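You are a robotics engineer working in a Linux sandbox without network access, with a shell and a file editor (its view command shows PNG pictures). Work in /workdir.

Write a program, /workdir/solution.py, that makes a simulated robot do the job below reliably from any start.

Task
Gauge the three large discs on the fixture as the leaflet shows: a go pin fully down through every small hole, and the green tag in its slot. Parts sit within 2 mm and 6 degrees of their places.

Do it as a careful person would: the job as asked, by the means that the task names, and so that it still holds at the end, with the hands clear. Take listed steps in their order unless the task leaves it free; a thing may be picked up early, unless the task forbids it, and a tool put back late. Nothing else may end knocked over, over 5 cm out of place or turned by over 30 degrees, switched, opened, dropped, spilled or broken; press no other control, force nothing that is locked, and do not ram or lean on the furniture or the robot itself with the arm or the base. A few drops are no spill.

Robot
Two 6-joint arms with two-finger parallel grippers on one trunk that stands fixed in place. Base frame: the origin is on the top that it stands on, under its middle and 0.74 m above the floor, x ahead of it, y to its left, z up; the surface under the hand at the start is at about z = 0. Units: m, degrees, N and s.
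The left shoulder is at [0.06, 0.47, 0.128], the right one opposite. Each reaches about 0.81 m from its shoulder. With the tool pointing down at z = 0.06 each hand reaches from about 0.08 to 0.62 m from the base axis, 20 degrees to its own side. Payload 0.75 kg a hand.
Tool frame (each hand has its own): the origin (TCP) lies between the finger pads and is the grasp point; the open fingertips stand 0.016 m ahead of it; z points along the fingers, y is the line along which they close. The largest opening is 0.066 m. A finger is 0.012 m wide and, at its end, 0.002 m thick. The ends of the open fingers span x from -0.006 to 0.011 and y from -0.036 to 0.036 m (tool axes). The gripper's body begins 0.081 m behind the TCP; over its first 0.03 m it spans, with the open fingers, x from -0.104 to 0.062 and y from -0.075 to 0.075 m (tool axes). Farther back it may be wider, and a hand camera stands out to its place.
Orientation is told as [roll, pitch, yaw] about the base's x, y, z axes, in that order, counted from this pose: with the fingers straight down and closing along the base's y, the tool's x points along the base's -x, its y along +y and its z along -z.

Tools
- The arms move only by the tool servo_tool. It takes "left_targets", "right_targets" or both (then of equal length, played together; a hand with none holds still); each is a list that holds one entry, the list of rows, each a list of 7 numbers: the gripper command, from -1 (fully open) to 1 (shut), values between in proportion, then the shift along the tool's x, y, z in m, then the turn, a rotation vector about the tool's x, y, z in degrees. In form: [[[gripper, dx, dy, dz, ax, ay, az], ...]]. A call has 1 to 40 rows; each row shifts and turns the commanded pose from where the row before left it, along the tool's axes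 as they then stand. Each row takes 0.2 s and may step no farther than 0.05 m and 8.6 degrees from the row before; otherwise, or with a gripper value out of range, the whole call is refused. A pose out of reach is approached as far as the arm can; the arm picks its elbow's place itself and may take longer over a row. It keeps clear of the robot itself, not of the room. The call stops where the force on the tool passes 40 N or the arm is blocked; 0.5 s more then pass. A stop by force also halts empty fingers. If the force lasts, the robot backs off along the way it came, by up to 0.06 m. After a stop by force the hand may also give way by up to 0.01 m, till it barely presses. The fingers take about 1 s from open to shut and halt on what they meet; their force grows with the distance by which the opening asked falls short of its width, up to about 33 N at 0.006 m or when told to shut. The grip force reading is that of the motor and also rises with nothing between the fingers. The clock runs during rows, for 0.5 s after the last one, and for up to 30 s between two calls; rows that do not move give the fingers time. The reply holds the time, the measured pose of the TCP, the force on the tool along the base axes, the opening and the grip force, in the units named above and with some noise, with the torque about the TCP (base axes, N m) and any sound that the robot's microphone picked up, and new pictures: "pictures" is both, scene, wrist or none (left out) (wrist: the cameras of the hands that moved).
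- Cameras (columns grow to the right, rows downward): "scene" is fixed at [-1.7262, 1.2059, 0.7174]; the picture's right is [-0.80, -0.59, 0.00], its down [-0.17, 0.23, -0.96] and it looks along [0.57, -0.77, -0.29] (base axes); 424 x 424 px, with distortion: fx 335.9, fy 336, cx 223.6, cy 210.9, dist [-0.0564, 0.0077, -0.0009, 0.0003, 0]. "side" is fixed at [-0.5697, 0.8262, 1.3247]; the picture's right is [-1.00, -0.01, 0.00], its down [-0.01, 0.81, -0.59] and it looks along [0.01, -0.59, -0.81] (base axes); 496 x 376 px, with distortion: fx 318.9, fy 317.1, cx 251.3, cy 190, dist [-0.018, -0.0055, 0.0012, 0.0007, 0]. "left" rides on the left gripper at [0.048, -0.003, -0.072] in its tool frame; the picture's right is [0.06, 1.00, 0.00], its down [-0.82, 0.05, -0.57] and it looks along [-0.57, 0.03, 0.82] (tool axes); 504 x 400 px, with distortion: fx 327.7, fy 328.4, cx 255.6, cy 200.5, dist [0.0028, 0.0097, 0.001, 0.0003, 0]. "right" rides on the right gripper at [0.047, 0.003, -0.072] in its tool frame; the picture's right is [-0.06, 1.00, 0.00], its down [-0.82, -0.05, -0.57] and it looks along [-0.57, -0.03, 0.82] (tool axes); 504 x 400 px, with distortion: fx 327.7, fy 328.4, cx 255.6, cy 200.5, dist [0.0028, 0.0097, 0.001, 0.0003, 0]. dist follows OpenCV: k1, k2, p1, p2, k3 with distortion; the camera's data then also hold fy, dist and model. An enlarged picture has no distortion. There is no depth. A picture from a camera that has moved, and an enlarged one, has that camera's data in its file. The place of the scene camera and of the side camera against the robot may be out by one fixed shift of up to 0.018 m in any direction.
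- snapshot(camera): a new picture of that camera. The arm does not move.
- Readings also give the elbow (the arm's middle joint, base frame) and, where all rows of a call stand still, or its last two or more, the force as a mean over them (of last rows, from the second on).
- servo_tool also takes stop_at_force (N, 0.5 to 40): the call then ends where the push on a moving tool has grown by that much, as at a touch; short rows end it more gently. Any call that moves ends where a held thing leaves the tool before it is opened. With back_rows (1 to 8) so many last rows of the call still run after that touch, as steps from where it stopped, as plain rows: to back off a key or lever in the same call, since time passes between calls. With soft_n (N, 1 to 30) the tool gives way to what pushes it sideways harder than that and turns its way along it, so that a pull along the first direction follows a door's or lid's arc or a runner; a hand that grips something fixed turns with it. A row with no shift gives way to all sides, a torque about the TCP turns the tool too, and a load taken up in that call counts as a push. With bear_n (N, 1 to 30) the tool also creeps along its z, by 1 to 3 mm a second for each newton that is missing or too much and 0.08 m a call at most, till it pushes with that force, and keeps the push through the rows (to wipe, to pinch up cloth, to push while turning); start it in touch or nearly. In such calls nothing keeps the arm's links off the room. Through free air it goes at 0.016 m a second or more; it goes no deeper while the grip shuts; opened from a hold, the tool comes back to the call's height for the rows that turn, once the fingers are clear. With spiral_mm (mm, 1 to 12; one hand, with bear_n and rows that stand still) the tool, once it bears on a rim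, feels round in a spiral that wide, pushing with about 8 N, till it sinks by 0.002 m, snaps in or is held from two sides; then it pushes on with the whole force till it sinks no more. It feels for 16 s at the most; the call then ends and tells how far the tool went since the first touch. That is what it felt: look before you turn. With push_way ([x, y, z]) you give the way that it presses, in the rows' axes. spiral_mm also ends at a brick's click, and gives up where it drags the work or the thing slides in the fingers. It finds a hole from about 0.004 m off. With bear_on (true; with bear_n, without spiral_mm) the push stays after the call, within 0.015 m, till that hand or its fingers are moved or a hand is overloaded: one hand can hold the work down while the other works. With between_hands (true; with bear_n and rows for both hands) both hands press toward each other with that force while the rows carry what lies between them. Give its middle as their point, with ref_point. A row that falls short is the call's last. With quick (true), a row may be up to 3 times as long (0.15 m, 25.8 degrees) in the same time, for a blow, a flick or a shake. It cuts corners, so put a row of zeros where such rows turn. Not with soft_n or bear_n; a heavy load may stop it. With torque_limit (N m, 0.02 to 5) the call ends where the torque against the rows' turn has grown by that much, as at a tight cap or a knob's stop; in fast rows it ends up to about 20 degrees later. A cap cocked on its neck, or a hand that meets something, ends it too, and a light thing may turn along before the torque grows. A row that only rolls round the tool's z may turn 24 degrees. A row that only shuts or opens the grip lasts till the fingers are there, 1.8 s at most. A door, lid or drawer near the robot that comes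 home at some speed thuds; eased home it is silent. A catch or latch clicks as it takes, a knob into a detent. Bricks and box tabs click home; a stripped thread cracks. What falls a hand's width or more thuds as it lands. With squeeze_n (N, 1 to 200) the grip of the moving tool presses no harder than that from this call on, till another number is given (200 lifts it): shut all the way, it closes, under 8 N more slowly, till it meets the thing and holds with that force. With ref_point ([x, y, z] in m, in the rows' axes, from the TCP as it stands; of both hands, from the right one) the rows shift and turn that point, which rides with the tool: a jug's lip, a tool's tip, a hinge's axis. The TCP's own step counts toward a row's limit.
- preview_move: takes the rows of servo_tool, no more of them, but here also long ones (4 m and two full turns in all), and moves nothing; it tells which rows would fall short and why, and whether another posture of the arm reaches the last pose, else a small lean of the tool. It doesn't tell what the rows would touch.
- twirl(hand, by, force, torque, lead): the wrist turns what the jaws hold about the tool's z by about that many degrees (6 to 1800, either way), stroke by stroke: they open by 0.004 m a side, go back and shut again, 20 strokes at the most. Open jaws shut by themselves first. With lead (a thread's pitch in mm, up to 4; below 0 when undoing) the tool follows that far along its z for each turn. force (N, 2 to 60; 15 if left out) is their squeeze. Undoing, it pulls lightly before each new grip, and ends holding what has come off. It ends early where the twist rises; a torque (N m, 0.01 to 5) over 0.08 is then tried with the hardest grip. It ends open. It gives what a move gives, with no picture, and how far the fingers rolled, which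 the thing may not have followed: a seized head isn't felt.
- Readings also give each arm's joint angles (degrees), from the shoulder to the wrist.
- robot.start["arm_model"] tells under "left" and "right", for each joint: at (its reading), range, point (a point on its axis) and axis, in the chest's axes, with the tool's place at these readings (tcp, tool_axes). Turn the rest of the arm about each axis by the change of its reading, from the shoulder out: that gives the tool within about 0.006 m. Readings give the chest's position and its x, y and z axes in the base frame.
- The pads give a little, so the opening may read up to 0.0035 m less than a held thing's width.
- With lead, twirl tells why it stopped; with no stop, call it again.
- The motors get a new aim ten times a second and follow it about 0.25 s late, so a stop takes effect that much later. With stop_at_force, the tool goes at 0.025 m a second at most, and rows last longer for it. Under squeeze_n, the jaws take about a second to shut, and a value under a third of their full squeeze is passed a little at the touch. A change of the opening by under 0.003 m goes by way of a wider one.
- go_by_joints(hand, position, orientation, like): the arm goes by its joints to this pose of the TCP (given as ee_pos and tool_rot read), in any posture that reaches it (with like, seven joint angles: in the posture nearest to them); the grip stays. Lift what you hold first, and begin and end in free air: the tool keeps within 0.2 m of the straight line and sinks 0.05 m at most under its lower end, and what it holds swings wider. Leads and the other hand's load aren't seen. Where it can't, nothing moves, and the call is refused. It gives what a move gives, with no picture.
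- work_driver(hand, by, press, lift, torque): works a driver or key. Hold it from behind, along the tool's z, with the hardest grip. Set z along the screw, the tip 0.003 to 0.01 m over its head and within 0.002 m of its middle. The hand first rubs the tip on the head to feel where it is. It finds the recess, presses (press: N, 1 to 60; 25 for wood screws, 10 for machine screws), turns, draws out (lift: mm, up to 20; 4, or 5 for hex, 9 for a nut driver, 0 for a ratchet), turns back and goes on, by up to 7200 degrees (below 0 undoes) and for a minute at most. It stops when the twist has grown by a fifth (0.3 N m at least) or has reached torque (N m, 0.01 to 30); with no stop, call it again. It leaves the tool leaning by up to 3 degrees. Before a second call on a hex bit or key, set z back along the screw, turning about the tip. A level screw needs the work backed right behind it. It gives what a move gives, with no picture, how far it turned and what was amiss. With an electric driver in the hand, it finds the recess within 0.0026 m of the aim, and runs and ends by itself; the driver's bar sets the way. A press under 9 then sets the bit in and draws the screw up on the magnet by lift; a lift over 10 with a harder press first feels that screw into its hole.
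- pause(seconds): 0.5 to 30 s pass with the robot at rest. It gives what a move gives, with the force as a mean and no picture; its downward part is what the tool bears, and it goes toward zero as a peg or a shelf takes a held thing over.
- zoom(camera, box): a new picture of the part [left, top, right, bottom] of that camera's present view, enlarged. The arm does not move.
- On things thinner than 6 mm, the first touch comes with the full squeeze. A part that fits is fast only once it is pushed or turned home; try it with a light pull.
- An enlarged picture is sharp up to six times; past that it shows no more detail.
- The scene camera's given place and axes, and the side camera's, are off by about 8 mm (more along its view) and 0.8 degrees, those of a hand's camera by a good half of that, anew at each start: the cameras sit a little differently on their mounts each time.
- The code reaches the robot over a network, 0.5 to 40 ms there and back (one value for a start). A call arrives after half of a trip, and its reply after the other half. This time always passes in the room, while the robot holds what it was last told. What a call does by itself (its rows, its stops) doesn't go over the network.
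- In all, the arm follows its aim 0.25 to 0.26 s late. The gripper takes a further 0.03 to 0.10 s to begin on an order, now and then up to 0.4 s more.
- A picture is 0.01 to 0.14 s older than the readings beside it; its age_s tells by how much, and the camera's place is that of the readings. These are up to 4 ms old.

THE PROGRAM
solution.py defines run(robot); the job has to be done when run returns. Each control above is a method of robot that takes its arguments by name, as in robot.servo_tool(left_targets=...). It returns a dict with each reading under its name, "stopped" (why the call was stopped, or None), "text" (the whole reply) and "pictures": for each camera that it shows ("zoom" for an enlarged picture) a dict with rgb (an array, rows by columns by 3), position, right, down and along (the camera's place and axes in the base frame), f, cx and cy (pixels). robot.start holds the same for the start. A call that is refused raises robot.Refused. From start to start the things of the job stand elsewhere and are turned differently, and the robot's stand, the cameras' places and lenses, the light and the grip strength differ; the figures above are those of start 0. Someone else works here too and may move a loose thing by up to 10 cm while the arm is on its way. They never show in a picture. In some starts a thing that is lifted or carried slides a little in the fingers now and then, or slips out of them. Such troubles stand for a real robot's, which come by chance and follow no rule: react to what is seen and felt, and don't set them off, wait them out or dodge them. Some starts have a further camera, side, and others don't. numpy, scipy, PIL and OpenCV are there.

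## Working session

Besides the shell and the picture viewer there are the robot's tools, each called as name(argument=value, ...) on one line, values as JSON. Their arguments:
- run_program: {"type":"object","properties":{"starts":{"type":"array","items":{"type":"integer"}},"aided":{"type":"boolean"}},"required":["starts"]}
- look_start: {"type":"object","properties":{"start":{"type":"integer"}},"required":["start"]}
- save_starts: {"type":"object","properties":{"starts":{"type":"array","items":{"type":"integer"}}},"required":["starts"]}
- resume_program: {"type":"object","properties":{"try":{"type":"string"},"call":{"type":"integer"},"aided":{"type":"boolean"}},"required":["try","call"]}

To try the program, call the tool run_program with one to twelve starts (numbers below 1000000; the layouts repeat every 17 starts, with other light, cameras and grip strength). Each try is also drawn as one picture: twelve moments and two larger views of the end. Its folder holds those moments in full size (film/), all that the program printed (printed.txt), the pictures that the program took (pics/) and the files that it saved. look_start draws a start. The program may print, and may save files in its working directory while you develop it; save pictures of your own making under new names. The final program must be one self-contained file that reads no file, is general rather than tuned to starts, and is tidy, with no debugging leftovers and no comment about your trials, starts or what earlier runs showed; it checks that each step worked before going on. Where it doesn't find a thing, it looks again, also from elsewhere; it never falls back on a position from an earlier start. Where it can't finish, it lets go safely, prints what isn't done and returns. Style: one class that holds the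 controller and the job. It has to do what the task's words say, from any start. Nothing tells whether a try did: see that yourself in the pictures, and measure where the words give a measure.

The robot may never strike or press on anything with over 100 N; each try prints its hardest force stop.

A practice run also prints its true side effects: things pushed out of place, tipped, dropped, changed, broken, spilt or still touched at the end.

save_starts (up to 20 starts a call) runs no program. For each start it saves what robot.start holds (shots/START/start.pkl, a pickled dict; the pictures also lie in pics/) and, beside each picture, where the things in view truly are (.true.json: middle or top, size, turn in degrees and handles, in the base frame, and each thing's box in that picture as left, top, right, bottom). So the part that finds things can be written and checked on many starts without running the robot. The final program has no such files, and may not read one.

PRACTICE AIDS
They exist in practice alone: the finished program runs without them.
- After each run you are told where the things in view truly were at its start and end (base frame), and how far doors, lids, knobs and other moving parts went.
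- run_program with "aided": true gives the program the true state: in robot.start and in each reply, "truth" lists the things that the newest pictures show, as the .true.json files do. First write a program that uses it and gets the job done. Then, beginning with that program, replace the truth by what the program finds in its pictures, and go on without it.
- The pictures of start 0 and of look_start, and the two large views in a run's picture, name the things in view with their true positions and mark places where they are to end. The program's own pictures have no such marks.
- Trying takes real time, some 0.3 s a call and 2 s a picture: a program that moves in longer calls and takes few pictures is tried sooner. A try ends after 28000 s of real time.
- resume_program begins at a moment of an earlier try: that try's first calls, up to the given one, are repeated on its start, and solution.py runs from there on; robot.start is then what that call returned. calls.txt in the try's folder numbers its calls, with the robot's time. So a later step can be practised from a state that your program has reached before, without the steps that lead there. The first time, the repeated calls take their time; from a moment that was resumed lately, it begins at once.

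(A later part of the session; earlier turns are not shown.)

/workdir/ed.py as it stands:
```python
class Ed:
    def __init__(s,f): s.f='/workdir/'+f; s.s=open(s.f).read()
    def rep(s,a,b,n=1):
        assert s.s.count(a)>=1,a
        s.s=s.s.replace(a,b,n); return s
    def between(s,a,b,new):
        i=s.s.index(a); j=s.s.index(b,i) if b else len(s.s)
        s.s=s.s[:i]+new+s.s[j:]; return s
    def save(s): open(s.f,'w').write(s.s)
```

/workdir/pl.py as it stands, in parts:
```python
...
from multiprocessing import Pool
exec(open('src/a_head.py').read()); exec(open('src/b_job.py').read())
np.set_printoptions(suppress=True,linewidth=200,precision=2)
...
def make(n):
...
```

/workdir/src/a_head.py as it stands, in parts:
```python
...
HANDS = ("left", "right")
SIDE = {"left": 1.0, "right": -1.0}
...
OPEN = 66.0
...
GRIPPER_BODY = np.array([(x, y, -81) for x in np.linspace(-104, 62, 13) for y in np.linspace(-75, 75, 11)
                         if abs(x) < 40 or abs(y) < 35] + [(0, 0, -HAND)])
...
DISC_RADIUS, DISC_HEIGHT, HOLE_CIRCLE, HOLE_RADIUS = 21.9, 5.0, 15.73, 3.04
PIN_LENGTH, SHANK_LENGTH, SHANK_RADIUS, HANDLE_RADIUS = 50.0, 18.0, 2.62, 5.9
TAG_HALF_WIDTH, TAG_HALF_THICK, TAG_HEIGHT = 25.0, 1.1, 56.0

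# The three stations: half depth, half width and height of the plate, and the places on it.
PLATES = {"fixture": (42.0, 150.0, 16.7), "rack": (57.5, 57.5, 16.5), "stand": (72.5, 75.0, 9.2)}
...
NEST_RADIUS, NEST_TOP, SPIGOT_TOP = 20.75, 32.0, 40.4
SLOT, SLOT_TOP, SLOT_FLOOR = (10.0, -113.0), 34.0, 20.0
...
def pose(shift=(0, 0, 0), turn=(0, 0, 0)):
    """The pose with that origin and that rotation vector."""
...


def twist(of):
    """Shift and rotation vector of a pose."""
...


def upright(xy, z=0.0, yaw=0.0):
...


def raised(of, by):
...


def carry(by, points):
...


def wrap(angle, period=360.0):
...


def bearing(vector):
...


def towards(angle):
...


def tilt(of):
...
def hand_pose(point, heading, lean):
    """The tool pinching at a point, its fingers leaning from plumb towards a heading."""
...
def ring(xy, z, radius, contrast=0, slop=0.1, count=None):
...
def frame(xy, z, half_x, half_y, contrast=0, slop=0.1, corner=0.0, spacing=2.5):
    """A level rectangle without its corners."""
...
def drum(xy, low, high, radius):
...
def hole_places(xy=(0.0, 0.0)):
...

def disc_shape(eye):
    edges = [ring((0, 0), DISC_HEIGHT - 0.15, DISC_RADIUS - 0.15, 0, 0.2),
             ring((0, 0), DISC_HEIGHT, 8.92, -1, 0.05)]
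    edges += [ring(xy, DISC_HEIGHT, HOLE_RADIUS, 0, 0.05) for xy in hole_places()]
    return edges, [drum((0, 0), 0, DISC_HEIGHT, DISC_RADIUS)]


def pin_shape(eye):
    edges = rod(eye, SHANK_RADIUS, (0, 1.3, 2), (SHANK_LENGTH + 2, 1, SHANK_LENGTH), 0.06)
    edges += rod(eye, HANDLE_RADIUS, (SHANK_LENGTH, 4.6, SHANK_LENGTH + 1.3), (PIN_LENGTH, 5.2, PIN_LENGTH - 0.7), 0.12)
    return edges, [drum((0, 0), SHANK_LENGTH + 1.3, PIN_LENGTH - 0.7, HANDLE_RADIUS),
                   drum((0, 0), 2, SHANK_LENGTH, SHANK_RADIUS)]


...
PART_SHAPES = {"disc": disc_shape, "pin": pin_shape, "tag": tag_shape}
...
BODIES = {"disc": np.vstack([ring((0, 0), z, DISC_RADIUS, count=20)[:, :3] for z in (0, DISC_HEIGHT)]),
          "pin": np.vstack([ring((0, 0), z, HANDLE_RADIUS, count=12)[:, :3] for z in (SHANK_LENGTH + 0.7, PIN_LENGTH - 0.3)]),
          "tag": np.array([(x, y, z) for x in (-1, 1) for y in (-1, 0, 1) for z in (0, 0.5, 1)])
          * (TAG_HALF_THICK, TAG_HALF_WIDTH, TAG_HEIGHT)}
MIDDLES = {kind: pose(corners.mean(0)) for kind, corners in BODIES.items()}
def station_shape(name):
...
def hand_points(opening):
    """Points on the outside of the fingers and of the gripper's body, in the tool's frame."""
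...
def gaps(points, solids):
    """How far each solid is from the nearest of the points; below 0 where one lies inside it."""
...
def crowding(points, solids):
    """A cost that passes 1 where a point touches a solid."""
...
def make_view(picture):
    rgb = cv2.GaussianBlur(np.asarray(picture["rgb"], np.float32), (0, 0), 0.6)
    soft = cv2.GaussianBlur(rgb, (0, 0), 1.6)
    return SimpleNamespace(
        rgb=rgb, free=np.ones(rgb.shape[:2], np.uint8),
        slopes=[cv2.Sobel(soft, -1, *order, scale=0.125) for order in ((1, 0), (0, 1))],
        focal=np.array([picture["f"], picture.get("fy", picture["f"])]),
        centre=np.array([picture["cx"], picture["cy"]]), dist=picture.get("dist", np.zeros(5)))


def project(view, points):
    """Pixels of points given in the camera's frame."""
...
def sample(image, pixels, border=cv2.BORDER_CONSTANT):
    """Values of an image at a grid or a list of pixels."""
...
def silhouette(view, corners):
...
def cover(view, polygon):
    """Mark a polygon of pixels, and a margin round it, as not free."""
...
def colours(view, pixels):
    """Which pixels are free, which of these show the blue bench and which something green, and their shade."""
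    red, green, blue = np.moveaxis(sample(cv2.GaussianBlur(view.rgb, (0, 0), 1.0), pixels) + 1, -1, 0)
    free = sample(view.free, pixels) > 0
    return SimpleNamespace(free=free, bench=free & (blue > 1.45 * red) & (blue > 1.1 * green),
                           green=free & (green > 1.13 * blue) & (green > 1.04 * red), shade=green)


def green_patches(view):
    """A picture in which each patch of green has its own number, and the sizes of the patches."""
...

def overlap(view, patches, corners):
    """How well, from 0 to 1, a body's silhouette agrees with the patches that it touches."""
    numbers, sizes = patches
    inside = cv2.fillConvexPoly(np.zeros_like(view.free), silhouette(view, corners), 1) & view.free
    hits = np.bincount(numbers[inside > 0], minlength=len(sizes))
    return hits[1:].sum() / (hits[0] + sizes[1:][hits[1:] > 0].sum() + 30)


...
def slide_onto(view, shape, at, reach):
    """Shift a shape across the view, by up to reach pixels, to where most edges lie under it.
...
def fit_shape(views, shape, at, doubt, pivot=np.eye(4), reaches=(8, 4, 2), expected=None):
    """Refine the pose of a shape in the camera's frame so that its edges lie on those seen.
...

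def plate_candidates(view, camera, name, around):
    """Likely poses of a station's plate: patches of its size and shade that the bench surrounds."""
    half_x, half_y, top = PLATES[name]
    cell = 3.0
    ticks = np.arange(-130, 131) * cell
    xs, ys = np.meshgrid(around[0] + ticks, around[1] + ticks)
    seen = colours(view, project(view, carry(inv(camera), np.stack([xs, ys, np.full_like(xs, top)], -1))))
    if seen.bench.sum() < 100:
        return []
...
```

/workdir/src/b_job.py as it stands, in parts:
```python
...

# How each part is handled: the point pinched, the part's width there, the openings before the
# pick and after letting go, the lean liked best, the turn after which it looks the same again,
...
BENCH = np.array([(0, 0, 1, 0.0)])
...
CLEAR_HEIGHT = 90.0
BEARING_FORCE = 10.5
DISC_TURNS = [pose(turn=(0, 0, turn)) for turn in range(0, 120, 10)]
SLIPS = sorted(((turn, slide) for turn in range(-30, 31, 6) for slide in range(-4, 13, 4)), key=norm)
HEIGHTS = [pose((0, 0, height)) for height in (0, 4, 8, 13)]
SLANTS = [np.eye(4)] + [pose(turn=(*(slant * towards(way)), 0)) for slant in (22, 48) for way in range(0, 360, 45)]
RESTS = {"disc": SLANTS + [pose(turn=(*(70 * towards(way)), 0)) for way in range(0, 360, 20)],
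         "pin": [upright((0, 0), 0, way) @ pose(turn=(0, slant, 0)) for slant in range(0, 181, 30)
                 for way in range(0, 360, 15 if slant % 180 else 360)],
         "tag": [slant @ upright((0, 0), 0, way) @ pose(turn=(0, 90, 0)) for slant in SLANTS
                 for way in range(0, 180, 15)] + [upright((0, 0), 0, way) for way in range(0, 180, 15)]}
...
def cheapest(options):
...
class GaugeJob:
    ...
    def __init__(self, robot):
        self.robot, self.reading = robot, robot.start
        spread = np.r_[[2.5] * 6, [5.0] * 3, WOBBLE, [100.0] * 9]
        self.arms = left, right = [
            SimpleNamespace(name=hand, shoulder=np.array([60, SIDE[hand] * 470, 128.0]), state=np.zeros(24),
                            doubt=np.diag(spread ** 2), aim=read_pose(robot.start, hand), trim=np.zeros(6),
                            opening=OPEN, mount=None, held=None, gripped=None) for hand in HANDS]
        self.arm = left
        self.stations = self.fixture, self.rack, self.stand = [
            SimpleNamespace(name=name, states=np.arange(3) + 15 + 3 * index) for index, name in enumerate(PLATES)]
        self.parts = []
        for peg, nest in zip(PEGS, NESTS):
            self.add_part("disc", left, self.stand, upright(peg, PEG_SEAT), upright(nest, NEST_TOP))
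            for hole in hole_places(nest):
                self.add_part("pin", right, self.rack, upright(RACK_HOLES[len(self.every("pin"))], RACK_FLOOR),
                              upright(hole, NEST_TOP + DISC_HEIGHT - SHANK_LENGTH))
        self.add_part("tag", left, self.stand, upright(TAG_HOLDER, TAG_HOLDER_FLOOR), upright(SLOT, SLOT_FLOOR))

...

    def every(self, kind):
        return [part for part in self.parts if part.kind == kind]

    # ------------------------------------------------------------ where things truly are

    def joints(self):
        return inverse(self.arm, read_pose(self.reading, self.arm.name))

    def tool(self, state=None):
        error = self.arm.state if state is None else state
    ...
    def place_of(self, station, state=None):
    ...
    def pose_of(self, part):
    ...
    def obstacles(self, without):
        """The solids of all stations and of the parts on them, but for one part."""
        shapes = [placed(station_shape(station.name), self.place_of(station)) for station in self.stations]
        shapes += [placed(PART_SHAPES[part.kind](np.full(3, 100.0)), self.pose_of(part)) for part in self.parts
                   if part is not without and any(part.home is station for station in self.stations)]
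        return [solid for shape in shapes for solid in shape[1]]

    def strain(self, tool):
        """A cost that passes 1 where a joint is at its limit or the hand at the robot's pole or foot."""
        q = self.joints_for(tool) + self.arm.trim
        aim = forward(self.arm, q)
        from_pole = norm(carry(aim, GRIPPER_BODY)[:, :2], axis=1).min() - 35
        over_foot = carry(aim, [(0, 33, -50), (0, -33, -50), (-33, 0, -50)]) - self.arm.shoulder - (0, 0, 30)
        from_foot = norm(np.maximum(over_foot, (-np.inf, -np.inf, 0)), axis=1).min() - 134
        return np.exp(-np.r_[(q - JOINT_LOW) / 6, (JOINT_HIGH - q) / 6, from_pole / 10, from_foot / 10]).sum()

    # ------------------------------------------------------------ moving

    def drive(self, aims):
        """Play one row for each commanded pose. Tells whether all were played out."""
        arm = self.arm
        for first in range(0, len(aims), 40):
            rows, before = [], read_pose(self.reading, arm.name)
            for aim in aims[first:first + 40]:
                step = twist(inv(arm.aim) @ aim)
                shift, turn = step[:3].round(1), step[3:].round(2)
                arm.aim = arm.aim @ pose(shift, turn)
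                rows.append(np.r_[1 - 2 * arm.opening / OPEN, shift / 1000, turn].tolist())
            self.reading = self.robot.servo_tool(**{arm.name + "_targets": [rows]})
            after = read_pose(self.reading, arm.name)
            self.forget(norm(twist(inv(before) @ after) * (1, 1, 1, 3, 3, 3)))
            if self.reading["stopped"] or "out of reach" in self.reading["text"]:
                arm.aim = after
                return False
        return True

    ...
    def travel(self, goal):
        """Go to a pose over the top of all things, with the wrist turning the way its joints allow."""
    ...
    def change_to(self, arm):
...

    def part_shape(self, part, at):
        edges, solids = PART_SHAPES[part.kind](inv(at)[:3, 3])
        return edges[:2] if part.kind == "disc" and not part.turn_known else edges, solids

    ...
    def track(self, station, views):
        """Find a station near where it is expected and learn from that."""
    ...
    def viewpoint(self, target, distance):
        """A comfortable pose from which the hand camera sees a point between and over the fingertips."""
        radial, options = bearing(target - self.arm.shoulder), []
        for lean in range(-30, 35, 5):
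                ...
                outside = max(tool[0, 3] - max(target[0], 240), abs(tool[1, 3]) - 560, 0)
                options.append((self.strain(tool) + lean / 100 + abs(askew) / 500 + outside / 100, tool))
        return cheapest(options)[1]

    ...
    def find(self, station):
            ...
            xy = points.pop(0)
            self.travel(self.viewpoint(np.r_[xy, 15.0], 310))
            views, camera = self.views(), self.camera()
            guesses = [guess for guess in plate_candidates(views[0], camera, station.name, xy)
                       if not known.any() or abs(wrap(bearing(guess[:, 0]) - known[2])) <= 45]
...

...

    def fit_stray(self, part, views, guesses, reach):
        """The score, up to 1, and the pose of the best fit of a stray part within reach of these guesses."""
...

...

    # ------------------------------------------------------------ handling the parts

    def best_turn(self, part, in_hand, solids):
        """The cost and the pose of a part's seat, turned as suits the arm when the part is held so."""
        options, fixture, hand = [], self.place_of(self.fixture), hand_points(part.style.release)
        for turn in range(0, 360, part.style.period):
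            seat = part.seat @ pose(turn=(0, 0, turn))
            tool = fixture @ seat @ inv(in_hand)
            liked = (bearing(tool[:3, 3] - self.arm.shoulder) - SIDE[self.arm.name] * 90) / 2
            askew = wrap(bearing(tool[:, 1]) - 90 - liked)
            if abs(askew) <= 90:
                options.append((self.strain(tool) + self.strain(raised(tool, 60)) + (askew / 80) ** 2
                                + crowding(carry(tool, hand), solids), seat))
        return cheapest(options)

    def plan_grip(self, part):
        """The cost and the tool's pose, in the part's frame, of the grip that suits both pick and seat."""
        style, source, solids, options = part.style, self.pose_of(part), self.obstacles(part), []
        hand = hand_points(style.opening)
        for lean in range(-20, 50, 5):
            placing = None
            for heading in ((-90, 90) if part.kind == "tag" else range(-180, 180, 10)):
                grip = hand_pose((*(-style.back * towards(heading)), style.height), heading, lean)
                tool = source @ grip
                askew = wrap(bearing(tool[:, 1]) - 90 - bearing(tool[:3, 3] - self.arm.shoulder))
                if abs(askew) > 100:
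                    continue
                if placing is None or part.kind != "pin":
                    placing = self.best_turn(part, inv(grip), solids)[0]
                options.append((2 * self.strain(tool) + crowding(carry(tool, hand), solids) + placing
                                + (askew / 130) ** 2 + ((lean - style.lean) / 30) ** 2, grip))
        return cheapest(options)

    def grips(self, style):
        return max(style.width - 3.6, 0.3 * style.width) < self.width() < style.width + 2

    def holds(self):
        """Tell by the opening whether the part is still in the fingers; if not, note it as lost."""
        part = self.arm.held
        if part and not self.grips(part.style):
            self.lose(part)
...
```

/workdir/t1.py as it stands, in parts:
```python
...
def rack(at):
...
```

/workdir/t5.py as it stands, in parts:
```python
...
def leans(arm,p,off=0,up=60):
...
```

View /workdir/my/a.png

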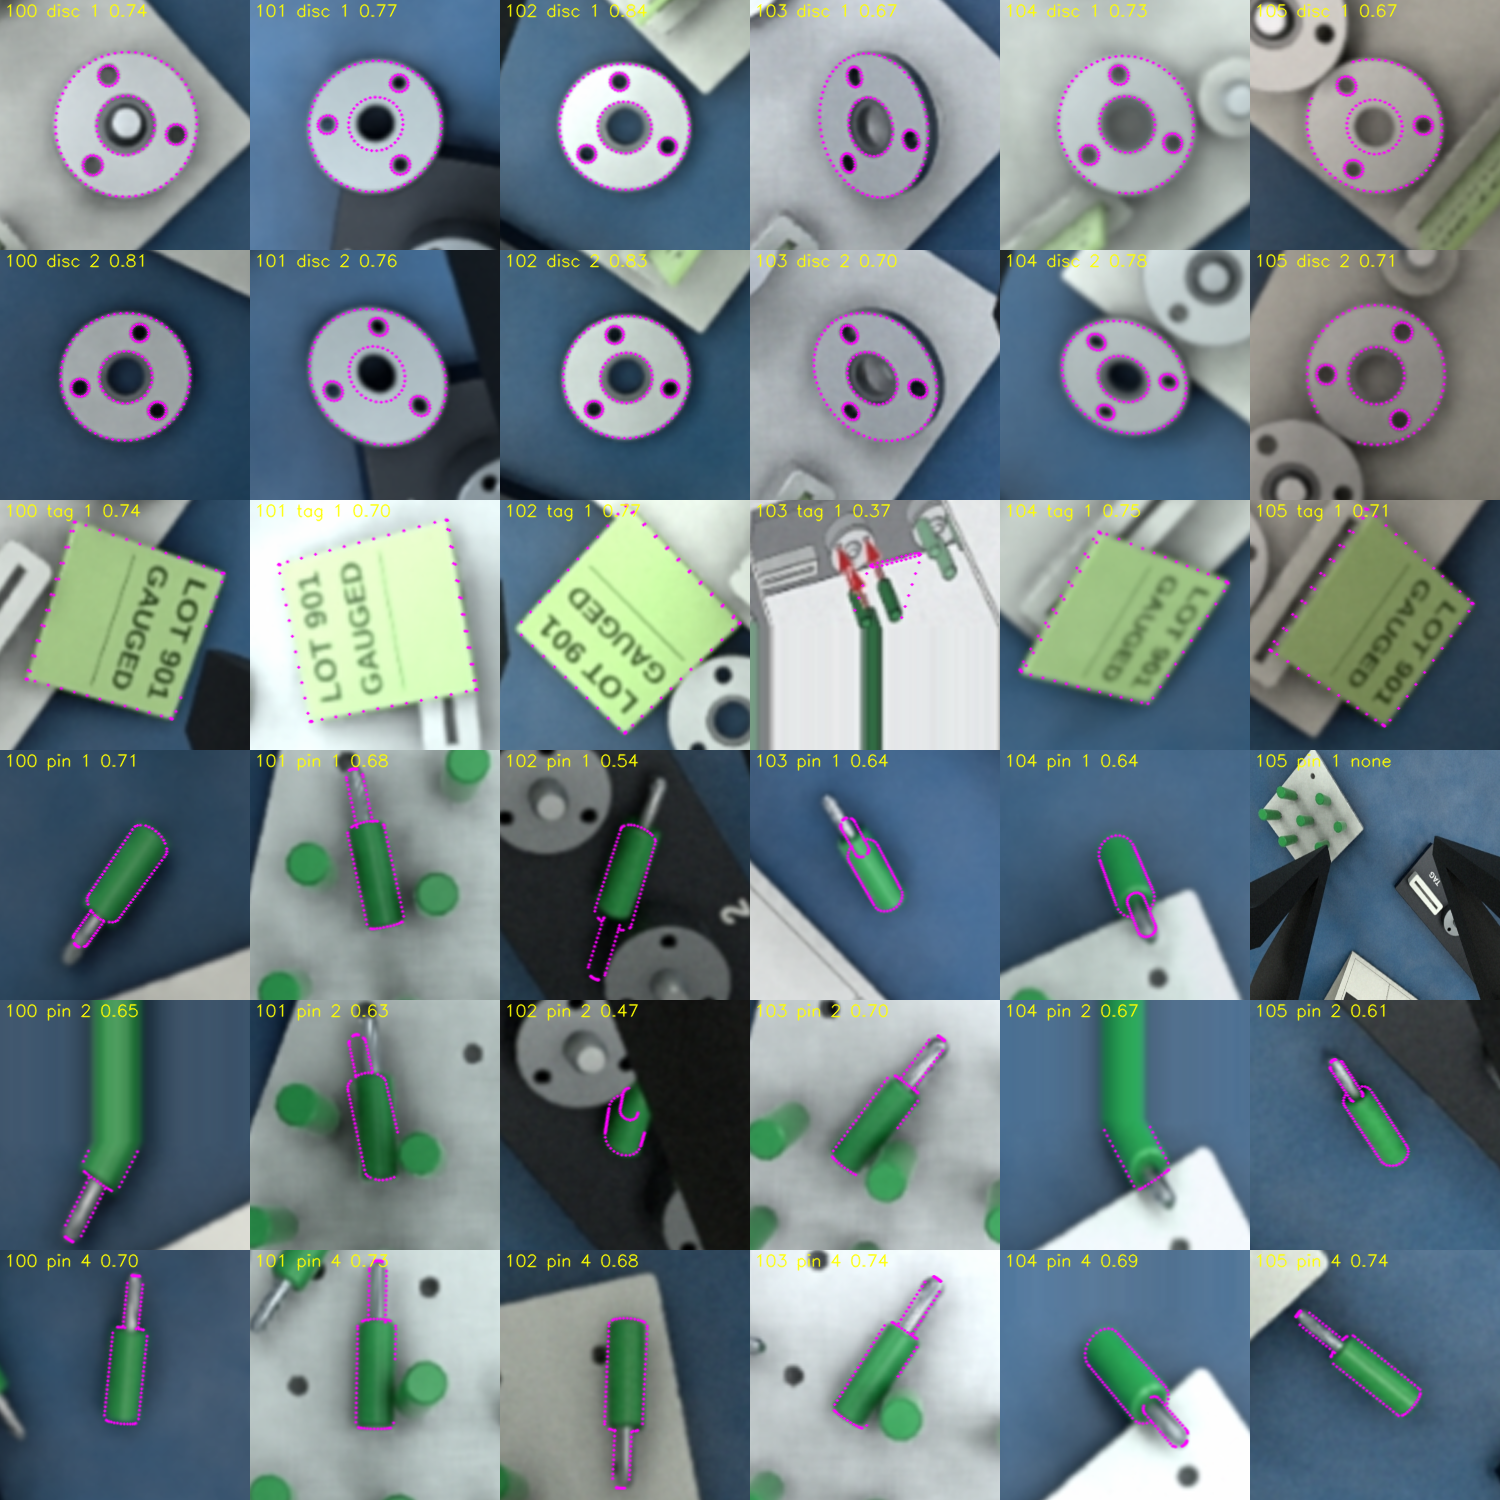

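```bash
cd /workdir && python3 - <<'E'
from ed import Ed
e=Ed('src/a_head.py')
e.between('''def disc_shape(eye):''','''def pin_shape''','''def disc_shape(eye):
    """Only the upper face has a dark recess round the bore."""
    z, bore = (DISC_HEIGHT, 8.92) if eye[2] > 0 else (0.0, 6.2)
    edges = [ring((0, 0), abs(z - 0.15), DISC_RADIUS - 0.15, 0, 0.2), ring((0, 0), z, bore, -bool(z), 0.05)]
    edges += [ring(xy, z, HOLE_RADIUS, 0, 0.05) for xy in hole_places()]
    return edges, [drum((0, 0), 0, DISC_HEIGHT, DISC_RADIUS)]


''')
e.rep('''    soft = cv2.GaussianBlur(rgb, (0, 0), 1.6)
    return SimpleNamespace(
        rgb=rgb, free=np.ones(rgb.shape[:2], np.uint8),
        slopes=[cv2.Sobel(soft, -1, *order, scale=0.125) for order in ((1, 0), (0, 1))],
''','''    softer = cv2.GaussianBlur(rgb, (0, 0), 1.6)
    return SimpleNamespace(
        rgb=rgb, soft=cv2.GaussianBlur(rgb, (0, 0), 1.0), free=np.ones(rgb.shape[:2], np.uint8),
        slopes=[cv2.Sobel(softer, -1, *order, scale=0.125) for order in ((1, 0), (0, 1))],
''')
e.rep("sample(cv2.GaussianBlur(view.rgb, (0, 0), 1.0), pixels)","sample(view.soft, pixels)")
e.save()
e=Ed('src/b_job.py')
e.between('''# How each part is handled''','''BENCH =''','''# How each part is handled. The point pinched lies at height, and by back towards the hand; headings and
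# lean are the hand's, in the part's frame. width is the part's; opening and release are the fingers' before
# the pick and after letting go, and clear is how far over the grip they are free of the part. After a turn
# by period the part looks the same again. It sits depth deep in its seat, has that much play across the
# fingers, and stays put in them up to that push.
STYLES = {
    "disc": SimpleNamespace(
        height=5.5, back=0.0, headings=range(-180, 180, 10), lean=5, width=2 * DISC_RADIUS, opening=62.0,
        release=56.0, clear=18.0, period=120, depth=SPIGOT_TOP - NEST_TOP, play=2.0, push=12.0),
    "pin": SimpleNamespace(
        height=36.0, back=0.0, headings=range(-180, 180, 10), lean=25, width=2 * HANDLE_RADIUS, opening=26.0,
        release=20.0, clear=32.0, period=10, depth=SHANK_LENGTH, play=0.3, push=9.0),
    "tag": SimpleNamespace(
        height=36.0, back=16.0, headings=(-90, 90), lean=20, width=2 * TAG_HALF_THICK, opening=24.0,
        release=10.0, clear=36.0, period=180, depth=SLOT_TOP - SLOT_FLOOR, play=0.03, push=9.0),
    "fallen tag": SimpleNamespace(
        height=36.0, back=0.0, headings=(0, 180), lean=25, width=2 * TAG_HALF_WIDTH, opening=OPEN,
        release=60.0, clear=30.0, period=180, depth=SLOT_TOP - SLOT_FLOOR, play=1.0, push=8.0),
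}
''')
e.rep("for turn in range(0, 120, 10)]","for turn in sorted(range(-60, 60, 10), key=abs)]")
e.rep("BEARING_FORCE = 10.5\n","BEARING_FORCE = 10.5\nAWKWARD = 5.0\nBENCH_GRID = np.stack(np.meshgrid(np.arange(0, 480, 10), np.arange(-500, 501, 10), [0.0]), -1)[:, :, 0]\n")
e.rep("opening=OPEN, mount=None, held=None, gripped=None) for hand in HANDS]","opening=OPEN, mount=None, held=None, gripped=None, looked_from=None) for hand in HANDS]")
e.rep("        self.parts = []\n","        self.bare = np.zeros(BENCH_GRID.shape[:2], np.uint8)\n        self.parts = []\n")
e.rep('''    # ------------------------------------------------------------ moving
''','''    def intrusion(self, tool):
        """A cost that grows as the hand reaches behind the fixture, where the leaflet leans."""
        x, y, z = (carry(tool, GRIPPER_BODY) - self.place_of(self.fixture)[:3, 3]).T
        return max(np.minimum(x - 0.7 * z - 50, 350 - np.abs(y)).max(), 0) / 25

    # ------------------------------------------------------------ moving
''')
e.rep('''        arm = self.arm
        views = [make_view(self.robot.snapshot''','''        arm = self.arm
        arm.looked_from = self.tool()[:3, 3]
        views = [make_view(self.robot.snapshot''')
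e.rep('''    def part_shape(self, part, at):''','''    def survey(self, point, distance):
        """Look at a point from high up, and note where the bench is bare."""
        self.travel(self.viewpoint(point, distance))
        views = self.views()
        seen = colours(views[0], project(views[0], carry(inv(self.camera()), BENCH_GRID)))
        self.bare[seen.free] = seen.bench[seen.free]
        return views

    def part_shape(self, part, at):''')
e.rep('''            self.travel(self.viewpoint(np.r_[xy, 15.0], 310))
            views, camera = self.views(), self.camera()
''','''            views, camera = self.survey(np.r_[xy, 15.0], 310), self.camera()
''')
e.rep('''options.append((self.strain(tool) + lean / 100 + abs(askew) / 500 + outside / 100, tool))''','''options.append((self.strain(tool) + self.intrusion(tool) + (lean + outside) / 100
                                + abs(askew) / 500, tool))''')
e.rep('''        x, y, z = (carry(tool, GRIPPER_BODY) - self.place_of(self.fixture)[:3, 3]).T
        return max(np.minimum(x - 0.7 * z - 50, 350 - np.abs(y)).max(), 0) / 25''','''        fixture = self.place_of(self.fixture)[:3, 3]
        x, y, z = (carry(tool, GRIPPER_BODY) - fixture).T
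        return fixture.any() * max(np.minimum(x - 0.7 * z - 50, 350 - np.abs(y)).max(), 0) / 25''')
e.between('''    def fit_stray(''','''    # ------------------------------------------------------------ handling''','''    # ------------------------------------------------------------ finding a lost part

    def fit_stray(self, part, views, guesses, reach):
        """The score, up to 1, and the pose of the best fit of a stray part within reach of these guesses."""
        camera, body, middle = self.camera(), BODIES[part.kind], MIDDLES[part.kind]
        for view in views:
            for other in self.parts:
                if other is not part and self.is_placed(other) and (other.kind != "disc" or part.kind == "disc"):
                    cover(view, silhouette(view, carry(inv(camera) @ self.pose_of(other), BODIES[other.kind])))
            view.patches = green_patches(view)
        rough = [judge(views[0], part.kind, self.part_shape(part, at), at, reach) for at in inv(camera) @ guesses]
        solids, tried, fits = self.obstacles(part) + [BENCH], [], []
        for _, at in sorted(rough, key=lambda found: -found[0])[:300]:
            if len(tried) < 30 and all(norm(twist(inv(at) @ other)) > 6 for other in tried):
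                tried.append(at)
                score, at = fit_loose(views, part.kind, self.part_shape(part, at), at)
                sunk = -gaps(carry(camera @ at, 0.6 * body + 0.4 * middle[:3, 3]), solids).min()
                afloat = gaps(carry(camera @ at, body), solids).min()
                fits.append((score - 0.04 * max(sunk - 3, afloat - 8, 0), camera @ at))
        return max(fits, key=lambda fit: fit[0], default=(0.0, None))

    def spot(self, part, views, around, radius):
        """Look round a point for a part, wherever its colour shows and in any way that it may lie."""
        for station in self.stations:
            self.track(station, views)
        ticks = np.arange(-radius, radius + 1, 8 if part.kind == "pin" else 16)
        ground, guesses = np.array([(around[0] + x, around[1] + y, 0) for x in ticks for y in ticks]), []
        for station in self.stations:
            *halves, top = PLATES[station.name]
            ground[np.all(np.abs(carry(inv(self.place_of(station)), ground)[:, :2]) < halves, 1), 2] = top
        for rest in RESTS[part.kind] @ inv(MIDDLES[part.kind]):
            seeds = ground - (0, 0, min(carry(rest, BODIES[part.kind])[:, 2].min(), rest[2, 3]))
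            seen = colours(views[0], project(views[0], carry(inv(self.camera()), seeds)))
            likely = seen.free & ~seen.bench if part.kind == "disc" else seen.green
            guesses += [pose(seed) @ rest for seed in seeds[likely]]
        return self.fit_stray(part, views, np.reshape(guesses, (-1, 4, 4)), 10)

    def search(self, part):
        """Look for a lost part on the way that it went since the last picture, then farther and farther off."""
        start, end = self.arm.looked_from[:2], part.pose[:2, 3]
        elsewhere = [np.array([x, y]) for x in (70, 190, 310) for y in range(-390, 391, 130)]
        for xy in [0.7 * start + 0.3 * end, end] + sorted(elsewhere, key=lambda xy: norm(2 * xy - start - end)):
            if norm(xy - self.arm.shoulder[:2]) > 620:
                self.change_to(min(self.free_arms(), key=lambda arm: norm(xy - arm.shoulder[:2])))
            self.arm.opening, part.turn_known = OPEN, False
            score, at = self.spot(part, self.survey(np.r_[xy, 15.0], 290), xy, 192)
            if score > 0.42:
                middle = (at @ MIDDLES[part.kind])[:3, 3]
                self.travel(self.viewpoint(middle, 220))
                score, at = self.spot(part, self.views(middle, 55), middle, 16)
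                if score > 0.55:
                    return self.adopt(part, at)
        raise RuntimeError(f"{part.name} was lost and not found again")

    def adopt(self, part, at):
        """Note where a lost part lies and which arm is to take it. One among the racked pins waits till last."""
        part.home = min(self.stations, key=lambda station: gaps(
            carry(inv(self.place_of(station)) @ at, BODIES[part.kind]), station_shape(station.name)[1]).min())
        part.pose, part.astray, part.turn_known = inv(self.place_of(part.home)) @ at, True, True
        if part.kind == "tag":
            part.style = STYLES["fallen tag" if abs(at[2, 0]) > 0.5 else "tag"]
        looking, options = self.arm, []
        for self.arm in self.free_arms():
            options.append((self.plan_grip(part)[0], self.arm))
        self.arm, part.arm = looking, cheapest(options)[1]
        racked = [pin for pin in self.every("pin") if pin.home is self.rack and not pin.astray]
        if part.kind == "pin" and part.home is self.rack and racked:
            last = racked[-1]
            part.pose, part.arm, last.pose, last.arm = last.pose, last.arm, part.pose, part.arm
            part.astray, last.astray = False, True

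''')
e.between('''    def best_turn(''','''    def grips(''','''    def best_turn(self, part, in_hand, solids):
        """The cost and the pose of a part's seat, turned as suits the arm when the part is held so."""
        options, fixture, hand = [], self.place_of(self.fixture), hand_points(part.style.release)
        if not -22 < bearing(-in_hand[[2, 0], 2]) < 57:
            return cheapest(options)
        for turn in range(0, 360, part.style.period):
            seat = part.seat @ pose(turn=(0, 0, turn))
            tool = fixture @ seat @ inv(in_hand)
            liked = (bearing(tool[:3, 3] - self.arm.shoulder) - SIDE[self.arm.name] * 90) / 2
            askew = wrap(bearing(tool[:, 1]) - 90 - liked)
            if abs(askew) <= 100:
                options.append((self.strain(tool) + self.strain(raised(tool, 60)) + (askew / 80) ** 2
                                + crowding(carry(tool, hand), solids) + self.intrusion(tool), seat))
        return cheapest(options)

    def plan_grip(self, part):
        """The cost and the tool's pose, in the part's frame, of the grip that suits both pick and seat.

        A stray part is taken by the very fingertips, if need be in a grip that only serves to lay it down anew."""
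        style, source, solids, options = part.style, self.pose_of(part), self.obstacles(part) + [BENCH], []
        hand = hand_points(style.opening)
        for lean in range(-180, 180, 5) if part.astray else range(-20, 50, 5):
            placing = None
            for heading in style.headings:
                grip = hand_pose((*(-style.back * towards(heading)), style.height), heading, lean)
                grip = grip @ pose((0, 0, -3.5 * part.astray))
                tool = source @ grip
                askew = wrap(bearing(tool[:, 1]) - 90 - bearing(tool[:3, 3] - self.arm.shoulder))
                if tilt(tool) < 122 or abs(askew) > 100 + 80 * part.astray:
                    continue
                if placing is None or part.kind != "pin":
                    placing = self.best_turn(part, inv(grip), solids)[0]
                    placing = placing + ((lean - style.lean) / 30) ** 2 if placing < AWKWARD else AWKWARD + abs(lean) / 30
                options.append((2 * self.strain(tool) + crowding(carry(tool, hand), solids) + placing
                                + (askew / 130) ** 2 + part.astray * self.intrusion(tool), grip))
        return cheapest(options)

''')
e.rep('''    def every(self, kind):
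        return [part for part in self.parts if part.kind == kind]
''','''    def every(self, kind):
        return [part for part in self.parts if part.kind == kind]

    def free_arms(self):
        return [arm for arm in self.arms if arm.held is None]

    def is_placed(self, part):
        return any(part.home is station for station in self.stations)
''')
e.rep("if part is not without and any(part.home is station for station in self.stations)]","if part is not without and self.is_placed(part)]")
e.save()
e=Ed('src/a_head.py')
e.rep('''def overlap(view, patches, corners):
    """How well, from 0 to 1, a body's silhouette agrees with the patches that it touches."""
    numbers, sizes = patches''','''def overlap(view, corners):
    """How well, from 0 to 1, a body's silhouette agrees with the green patches that it touches."""
    numbers, sizes = view.patches''')
e.rep('''def plate_candidates(''','''def judge(view, kind, shape, at, reach=0):
    """A score up to 1 for a part's edges and colour, and its pose after a shift by up to reach."""
    score, moved = slide_onto(view, shape, at, max(int(reach * view.focal[0] / norm(at[:3, 3])), 2))
    if kind == "disc":
        return score * (abs(at[:3, 2] @ at[:3, 3]) > 0.4 * norm(at[:3, 3])), moved
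    return (score + overlap(view, carry(moved, BODIES[kind]))) / 2, moved


def fit_loose(views, kind, shape, at):
    """Fit a part that may lie any way up, from a rough pose. Gives its score and its pose."""
    view, middle, doubt = views[-1], MIDDLES[kind], [12, 12, 12, 10, 10, 0.1 if kind == "pin" else 10]
    at = fit_shape(views[:1], shape, at, doubt, middle, (6, 4, 3)).pose
    shape = PART_SHAPES[kind](inv(at)[:3, 3])
    if kind == "disc":
        at = max(at @ DISC_TURNS, key=lambda turned: judge(views[0], kind, shape, turned)[0])
    at = fit_shape(views, shape, at, doubt, middle, (6, 4, 3, 2)).pose
    flipped = at @ middle @ pose(turn=(180, 0, 0)) @ inv(middle)
    if kind == "tag":
        at = max(at, flipped, key=lambda way: sample(view.rgb, project(view, carry(way, TAG_PRINT))).std(0).sum())
    elif kind == "disc" and inv(at)[2, 3] > 0 and slide_onto(view, (shape[0][1:2], []), at, 2)[0] < 0.17:
        at = flipped
    return judge(view, kind, PART_SHAPES[kind](inv(at)[:3, 3]), at)[0], at


def plate_candidates(''')
e.rep('''TAG_HALF_WIDTH, TAG_HALF_THICK, TAG_HEIGHT = 25.0, 1.1, 56.0
''','''TAG_HALF_WIDTH, TAG_HALF_THICK, TAG_HEIGHT = 25.0, 1.1, 56.0
TAG_PRINT = [(0, y, z) for y in range(-18, 19) for z in range(33, 52, 2)]
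''')
e.save()
E
cat > t13.py <<'E'
from pl import *
def lying(a):
    n,kind,idx,xy=a; J=make(n); out=[]
    for p in J.parts[:idx]: p.home,p.pose=J.fixture,p.seat
    p=J.parts[idx]; p.home=J.fixture; p.astray=True
    if kind=='tag': p.style=STYLES['fallen tag']
    for arm in J.arms:
        J.arm=arm; s=''
        for lean in (40,45,50,55):
            g=hand_pose((0,0,36),0,lean)@pose((0,0,-3.5)); s+=' %.1f'%J.best_turn(p,inv(g),J.obstacles(p))[0]
        out.append(arm.name[0]+s)
    return f'{n} {p.name} '+' '.join(out)
if __name__=='__main__':
    for n in (16,12,10,0,3,2,4): print(' | '.join(lying((n,k,i,0)) for k,i in (('pin',3),('pin',7),('pin',11),('tag',12))))
E
OMP_NUM_THREADS=1 python3 t13.py
```

```text
16 pin 3 l 2.1 1.8 1.7 1.7 r 0.8 0.8 0.8 0.7 | 16 pin 6 l 2.2 2.3 2.6 2.8 r 0.7 0.6 0.5 0.4 | 16 pin 9 l 2.2 2.3 2.6 2.9 r 0.4 0.4 0.3 0.4 | 16 tag 1 l 73.5 75.3 81.4 112.9 r 1.6 1.9 1.9 2.3
12 pin 3 l 1.9 1.9 1.8 1.8 r 0.4 0.5 0.4 0.3 | 12 pin 6 l 2.2 2.2 2.3 2.4 r 0.4 0.4 0.4 0.3 | 12 pin 9 l 1.6 2.0 2.0 1.9 r 0.4 0.4 0.3 0.4 | 12 tag 1 l 110.1 110.6 111.3 112.8 r 1.6 1.5 1.5 1.9
10 pin 3 l 1.4 1.3 1.3 1.3 r 0.2 0.3 0.4 0.3 | 10 pin 6 l 1.7 1.8 1.8 1.8 r 0.4 0.5 0.4 0.3 | 10 pin 9 l 2.2 2.3 2.6 2.9 r 0.4 0.5 0.4 0.3 | 10 tag 1 l 1.9 1.8 1.7 2.1 r 1.7 1.6 1.6 2.0
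0 pin 3 l 1.4 1.3 1.3 1.3 r 0.3 0.3 0.3 0.3 | 0 pin 6 l 1.4 1.5 1.7 1.7 r 0.3 0.3 0.3 0.3 | 0 pin 9 l 1.5 1.8 1.7 1.7 r 0.3 0.3 0.3 0.3 | 0 tag 1 l 110.0 110.5 111.2 112.7 r 1.5 1.4 1.4 1.8
3 pin 3 l 1.3 1.2 1.1 1.2 r 0.2 0.3 0.3 0.3 | 3 pin 6 l 1.3 1.2 1.2 1.2 r 0.3 0.3 0.3 0.3 | 3 pin 9 l 1.4 1.3 1.2 1.3 r 0.2 0.3 0.2 0.3 | 3 tag 1 l 71.2 60.8 58.6 19.3 r 1.5 1.4 1.3 1.7
2 pin 3 l 1.2 1.1 1.1 1.1 r 0.2 0.2 0.3 0.3 | 2 pin 6 l 1.2 1.2 1.1 1.2 r 0.2 0.2 0.2 0.2 | 2 pin 9 l 1.3 1.3 1.2 1.3 r 0.2 0.2 0.2 0.2 | 2 tag 1 l 109.5 110.0 72.1 62.3 r 1.4 1.3 1.3 1.6
4 pin 3 l 1.2 1.1 1.1 1.1 r 0.1 0.2 0.2 0.3 | 4 pin 6 l 1.2 1.2 1.1 1.2 r 0.2 0.2 0.3 0.2 | 4 pin 9 l 1.3 1.2 1.2 1.2 r 0.2 0.2 0.2 0.2 | 4 tag 1 l 1.8 1.6 1.6 1.9 r 1.5 1.4 1.3 1.7
```

```bash
cd /workdir && cat > t14.py <<'E'
from pl import *
def row(a):
    n,dist,kind=a; J=make(n); J.arm=J.arms[1]; p=J.every(kind)[0]; p.home=J.fixture; p.astray=True; out=[]
    if kind=='tag': p.style=STYLES['fallen tag']
    for a in J.arms: a.state[J.rack.states]=(600,-600,0)
    xy=J.arm.shoulder[:2]+dist*towards(78)
    for rel in range(-180,180,30):
        w=upright(xy,5.9 if kind=='pin' else 1.1,78+rel)@pose(turn=(0,90,0))@inv(MIDDLES[kind]); p.pose=inv(J.place_of(J.fixture))@w
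        c,g=J.plan_grip(p); out.append('%4.1f L%4d'%(c,round(np.degrees(np.arctan2(-g[2,0],-g[2,2])))))
    return f'{kind} {dist} '+'|'.join(out)
if __name__=='__main__':
    t=time.time(); print(list(range(-180,180,30)));print('\n'.join(Pool(2).map(row,[(4,d,k) for k in ('pin','tag') for d in (200,260,320,380,440,500,560)],1)),time.time()-t)
E
OMP_NUM_THREADS=1 python3 t14.py
```

```text
[-180, -150, -120, -90, -60, -30, 0, 30, 60, 90, 120, 150]
pin 200  8.7 L -90| 6.6 L  55| 3.4 L  50| 2.5 L  50| 2.1 L  50| 2.0 L  50| 1.9 L  50| 2.0 L  50| 2.1 L  50| 2.5 L  50| 3.5 L  50| 6.6 L  55
pin 260  8.2 L  55| 4.0 L  50| 2.8 L  50| 2.4 L  50| 2.1 L  50| 2.0 L  50| 1.9 L  50| 2.0 L  50| 2.1 L  50| 2.4 L  50| 2.8 L  50| 4.0 L  50
pin 320  7.8 L  55| 3.5 L  50| 2.8 L  50| 2.4 L  50| 2.4 L  50| 2.0 L  50| 2.0 L  50| 2.1 L  50| 2.4 L  50| 2.4 L  50| 2.8 L  50| 3.5 L  50
pin 380  8.0 L  55| 3.4 L  50| 2.8 L  50| 2.9 L  55| 2.6 L  55| 2.1 L  50| 2.1 L  50| 2.4 L  50| 6.7 L  55| 3.7 L  50| 2.9 L  50| 3.4 L  50
pin 440  7.9 L  55| 3.4 L  50| 3.3 L  55| 2.9 L  55| 7.4 L  55| 2.7 L  55| 2.8 L  55| 2.8 L  55| 3.2 L  50| 9.0 L -80| 3.6 L  55| 3.5 L  50
pin 500  7.2 L  55| 3.4 L  50| 3.3 L  55| 8.7 L  70| 8.1 L  55| 8.5 L  75| 8.5 L  80| 8.5 L  75| 3.4 L  55| 7.2 L  50| 8.7 L -80| 4.0 L  50
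pin 560  6.6 L  55| 3.4 L  50| 8.1 L  55| 9.0 L  70| 9.1 L  90| 8.9 L  90| 8.9 L  90| 8.9 L  90| 9.1 L  90| 3.3 L  50| 3.3 L  50| 3.5 L  50
tag 200 12.0 L -90|12.1 L -90|10.3 L  50| 9.2 L  50| 8.9 L  50| 8.8 L  50| 8.7 L  50| 8.8 L  50| 8.9 L  50| 9.2 L  50|10.3 L  50|12.1 L -90
tag 260 11.9 L -90|10.9 L  50| 9.6 L  50| 9.2 L  50| 8.9 L  50| 8.8 L  50| 8.7 L  50| 8.8 L  50| 8.9 L  50| 9.2 L  50| 9.6 L  50|10.9 L  50
tag 320 11.9 L -90|10.3 L  50| 9.5 L  50| 9.2 L  50| 9.6 L  50| 8.8 L  50| 8.7 L  50| 9.0 L  50| 9.3 L  50| 9.2 L  50| 9.5 L  50|10.3 L  50
tag 380 11.9 L -90|10.2 L  50| 9.5 L  50|10.8 L  55|10.6 L  55| 9.0 L  50| 8.9 L  50| 9.4 L  55|12.4 L  90|10.6 L  50| 9.7 L  50|10.2 L  50
tag 440 11.9 L -90|10.2 L  50| 9.8 L  55|10.9 L  55|11.5 L  55|10.7 L  55| 9.7 L  55| 9.5 L  55|10.0 L  50|12.4 L -90|10.8 L  55|10.3 L  50
tag 500 11.9 L -90|10.2 L  50|11.2 L  55|12.4 L  90|12.1 L  90|12.0 L  90|11.9 L  90|12.0 L  90|10.3 L  55|12.4 L -90|12.1 L -90|11.0 L  55
tag 560 12.1 L -90|10.1 L  50|12.3 L -90|12.6 L  90|12.4 L  90|12.4 L  90|12.4 L  90|12.4 L  90|12.4 L  90|10.1 L  55|10.5 L  50|10.4 L  50 59.1520459651947
```

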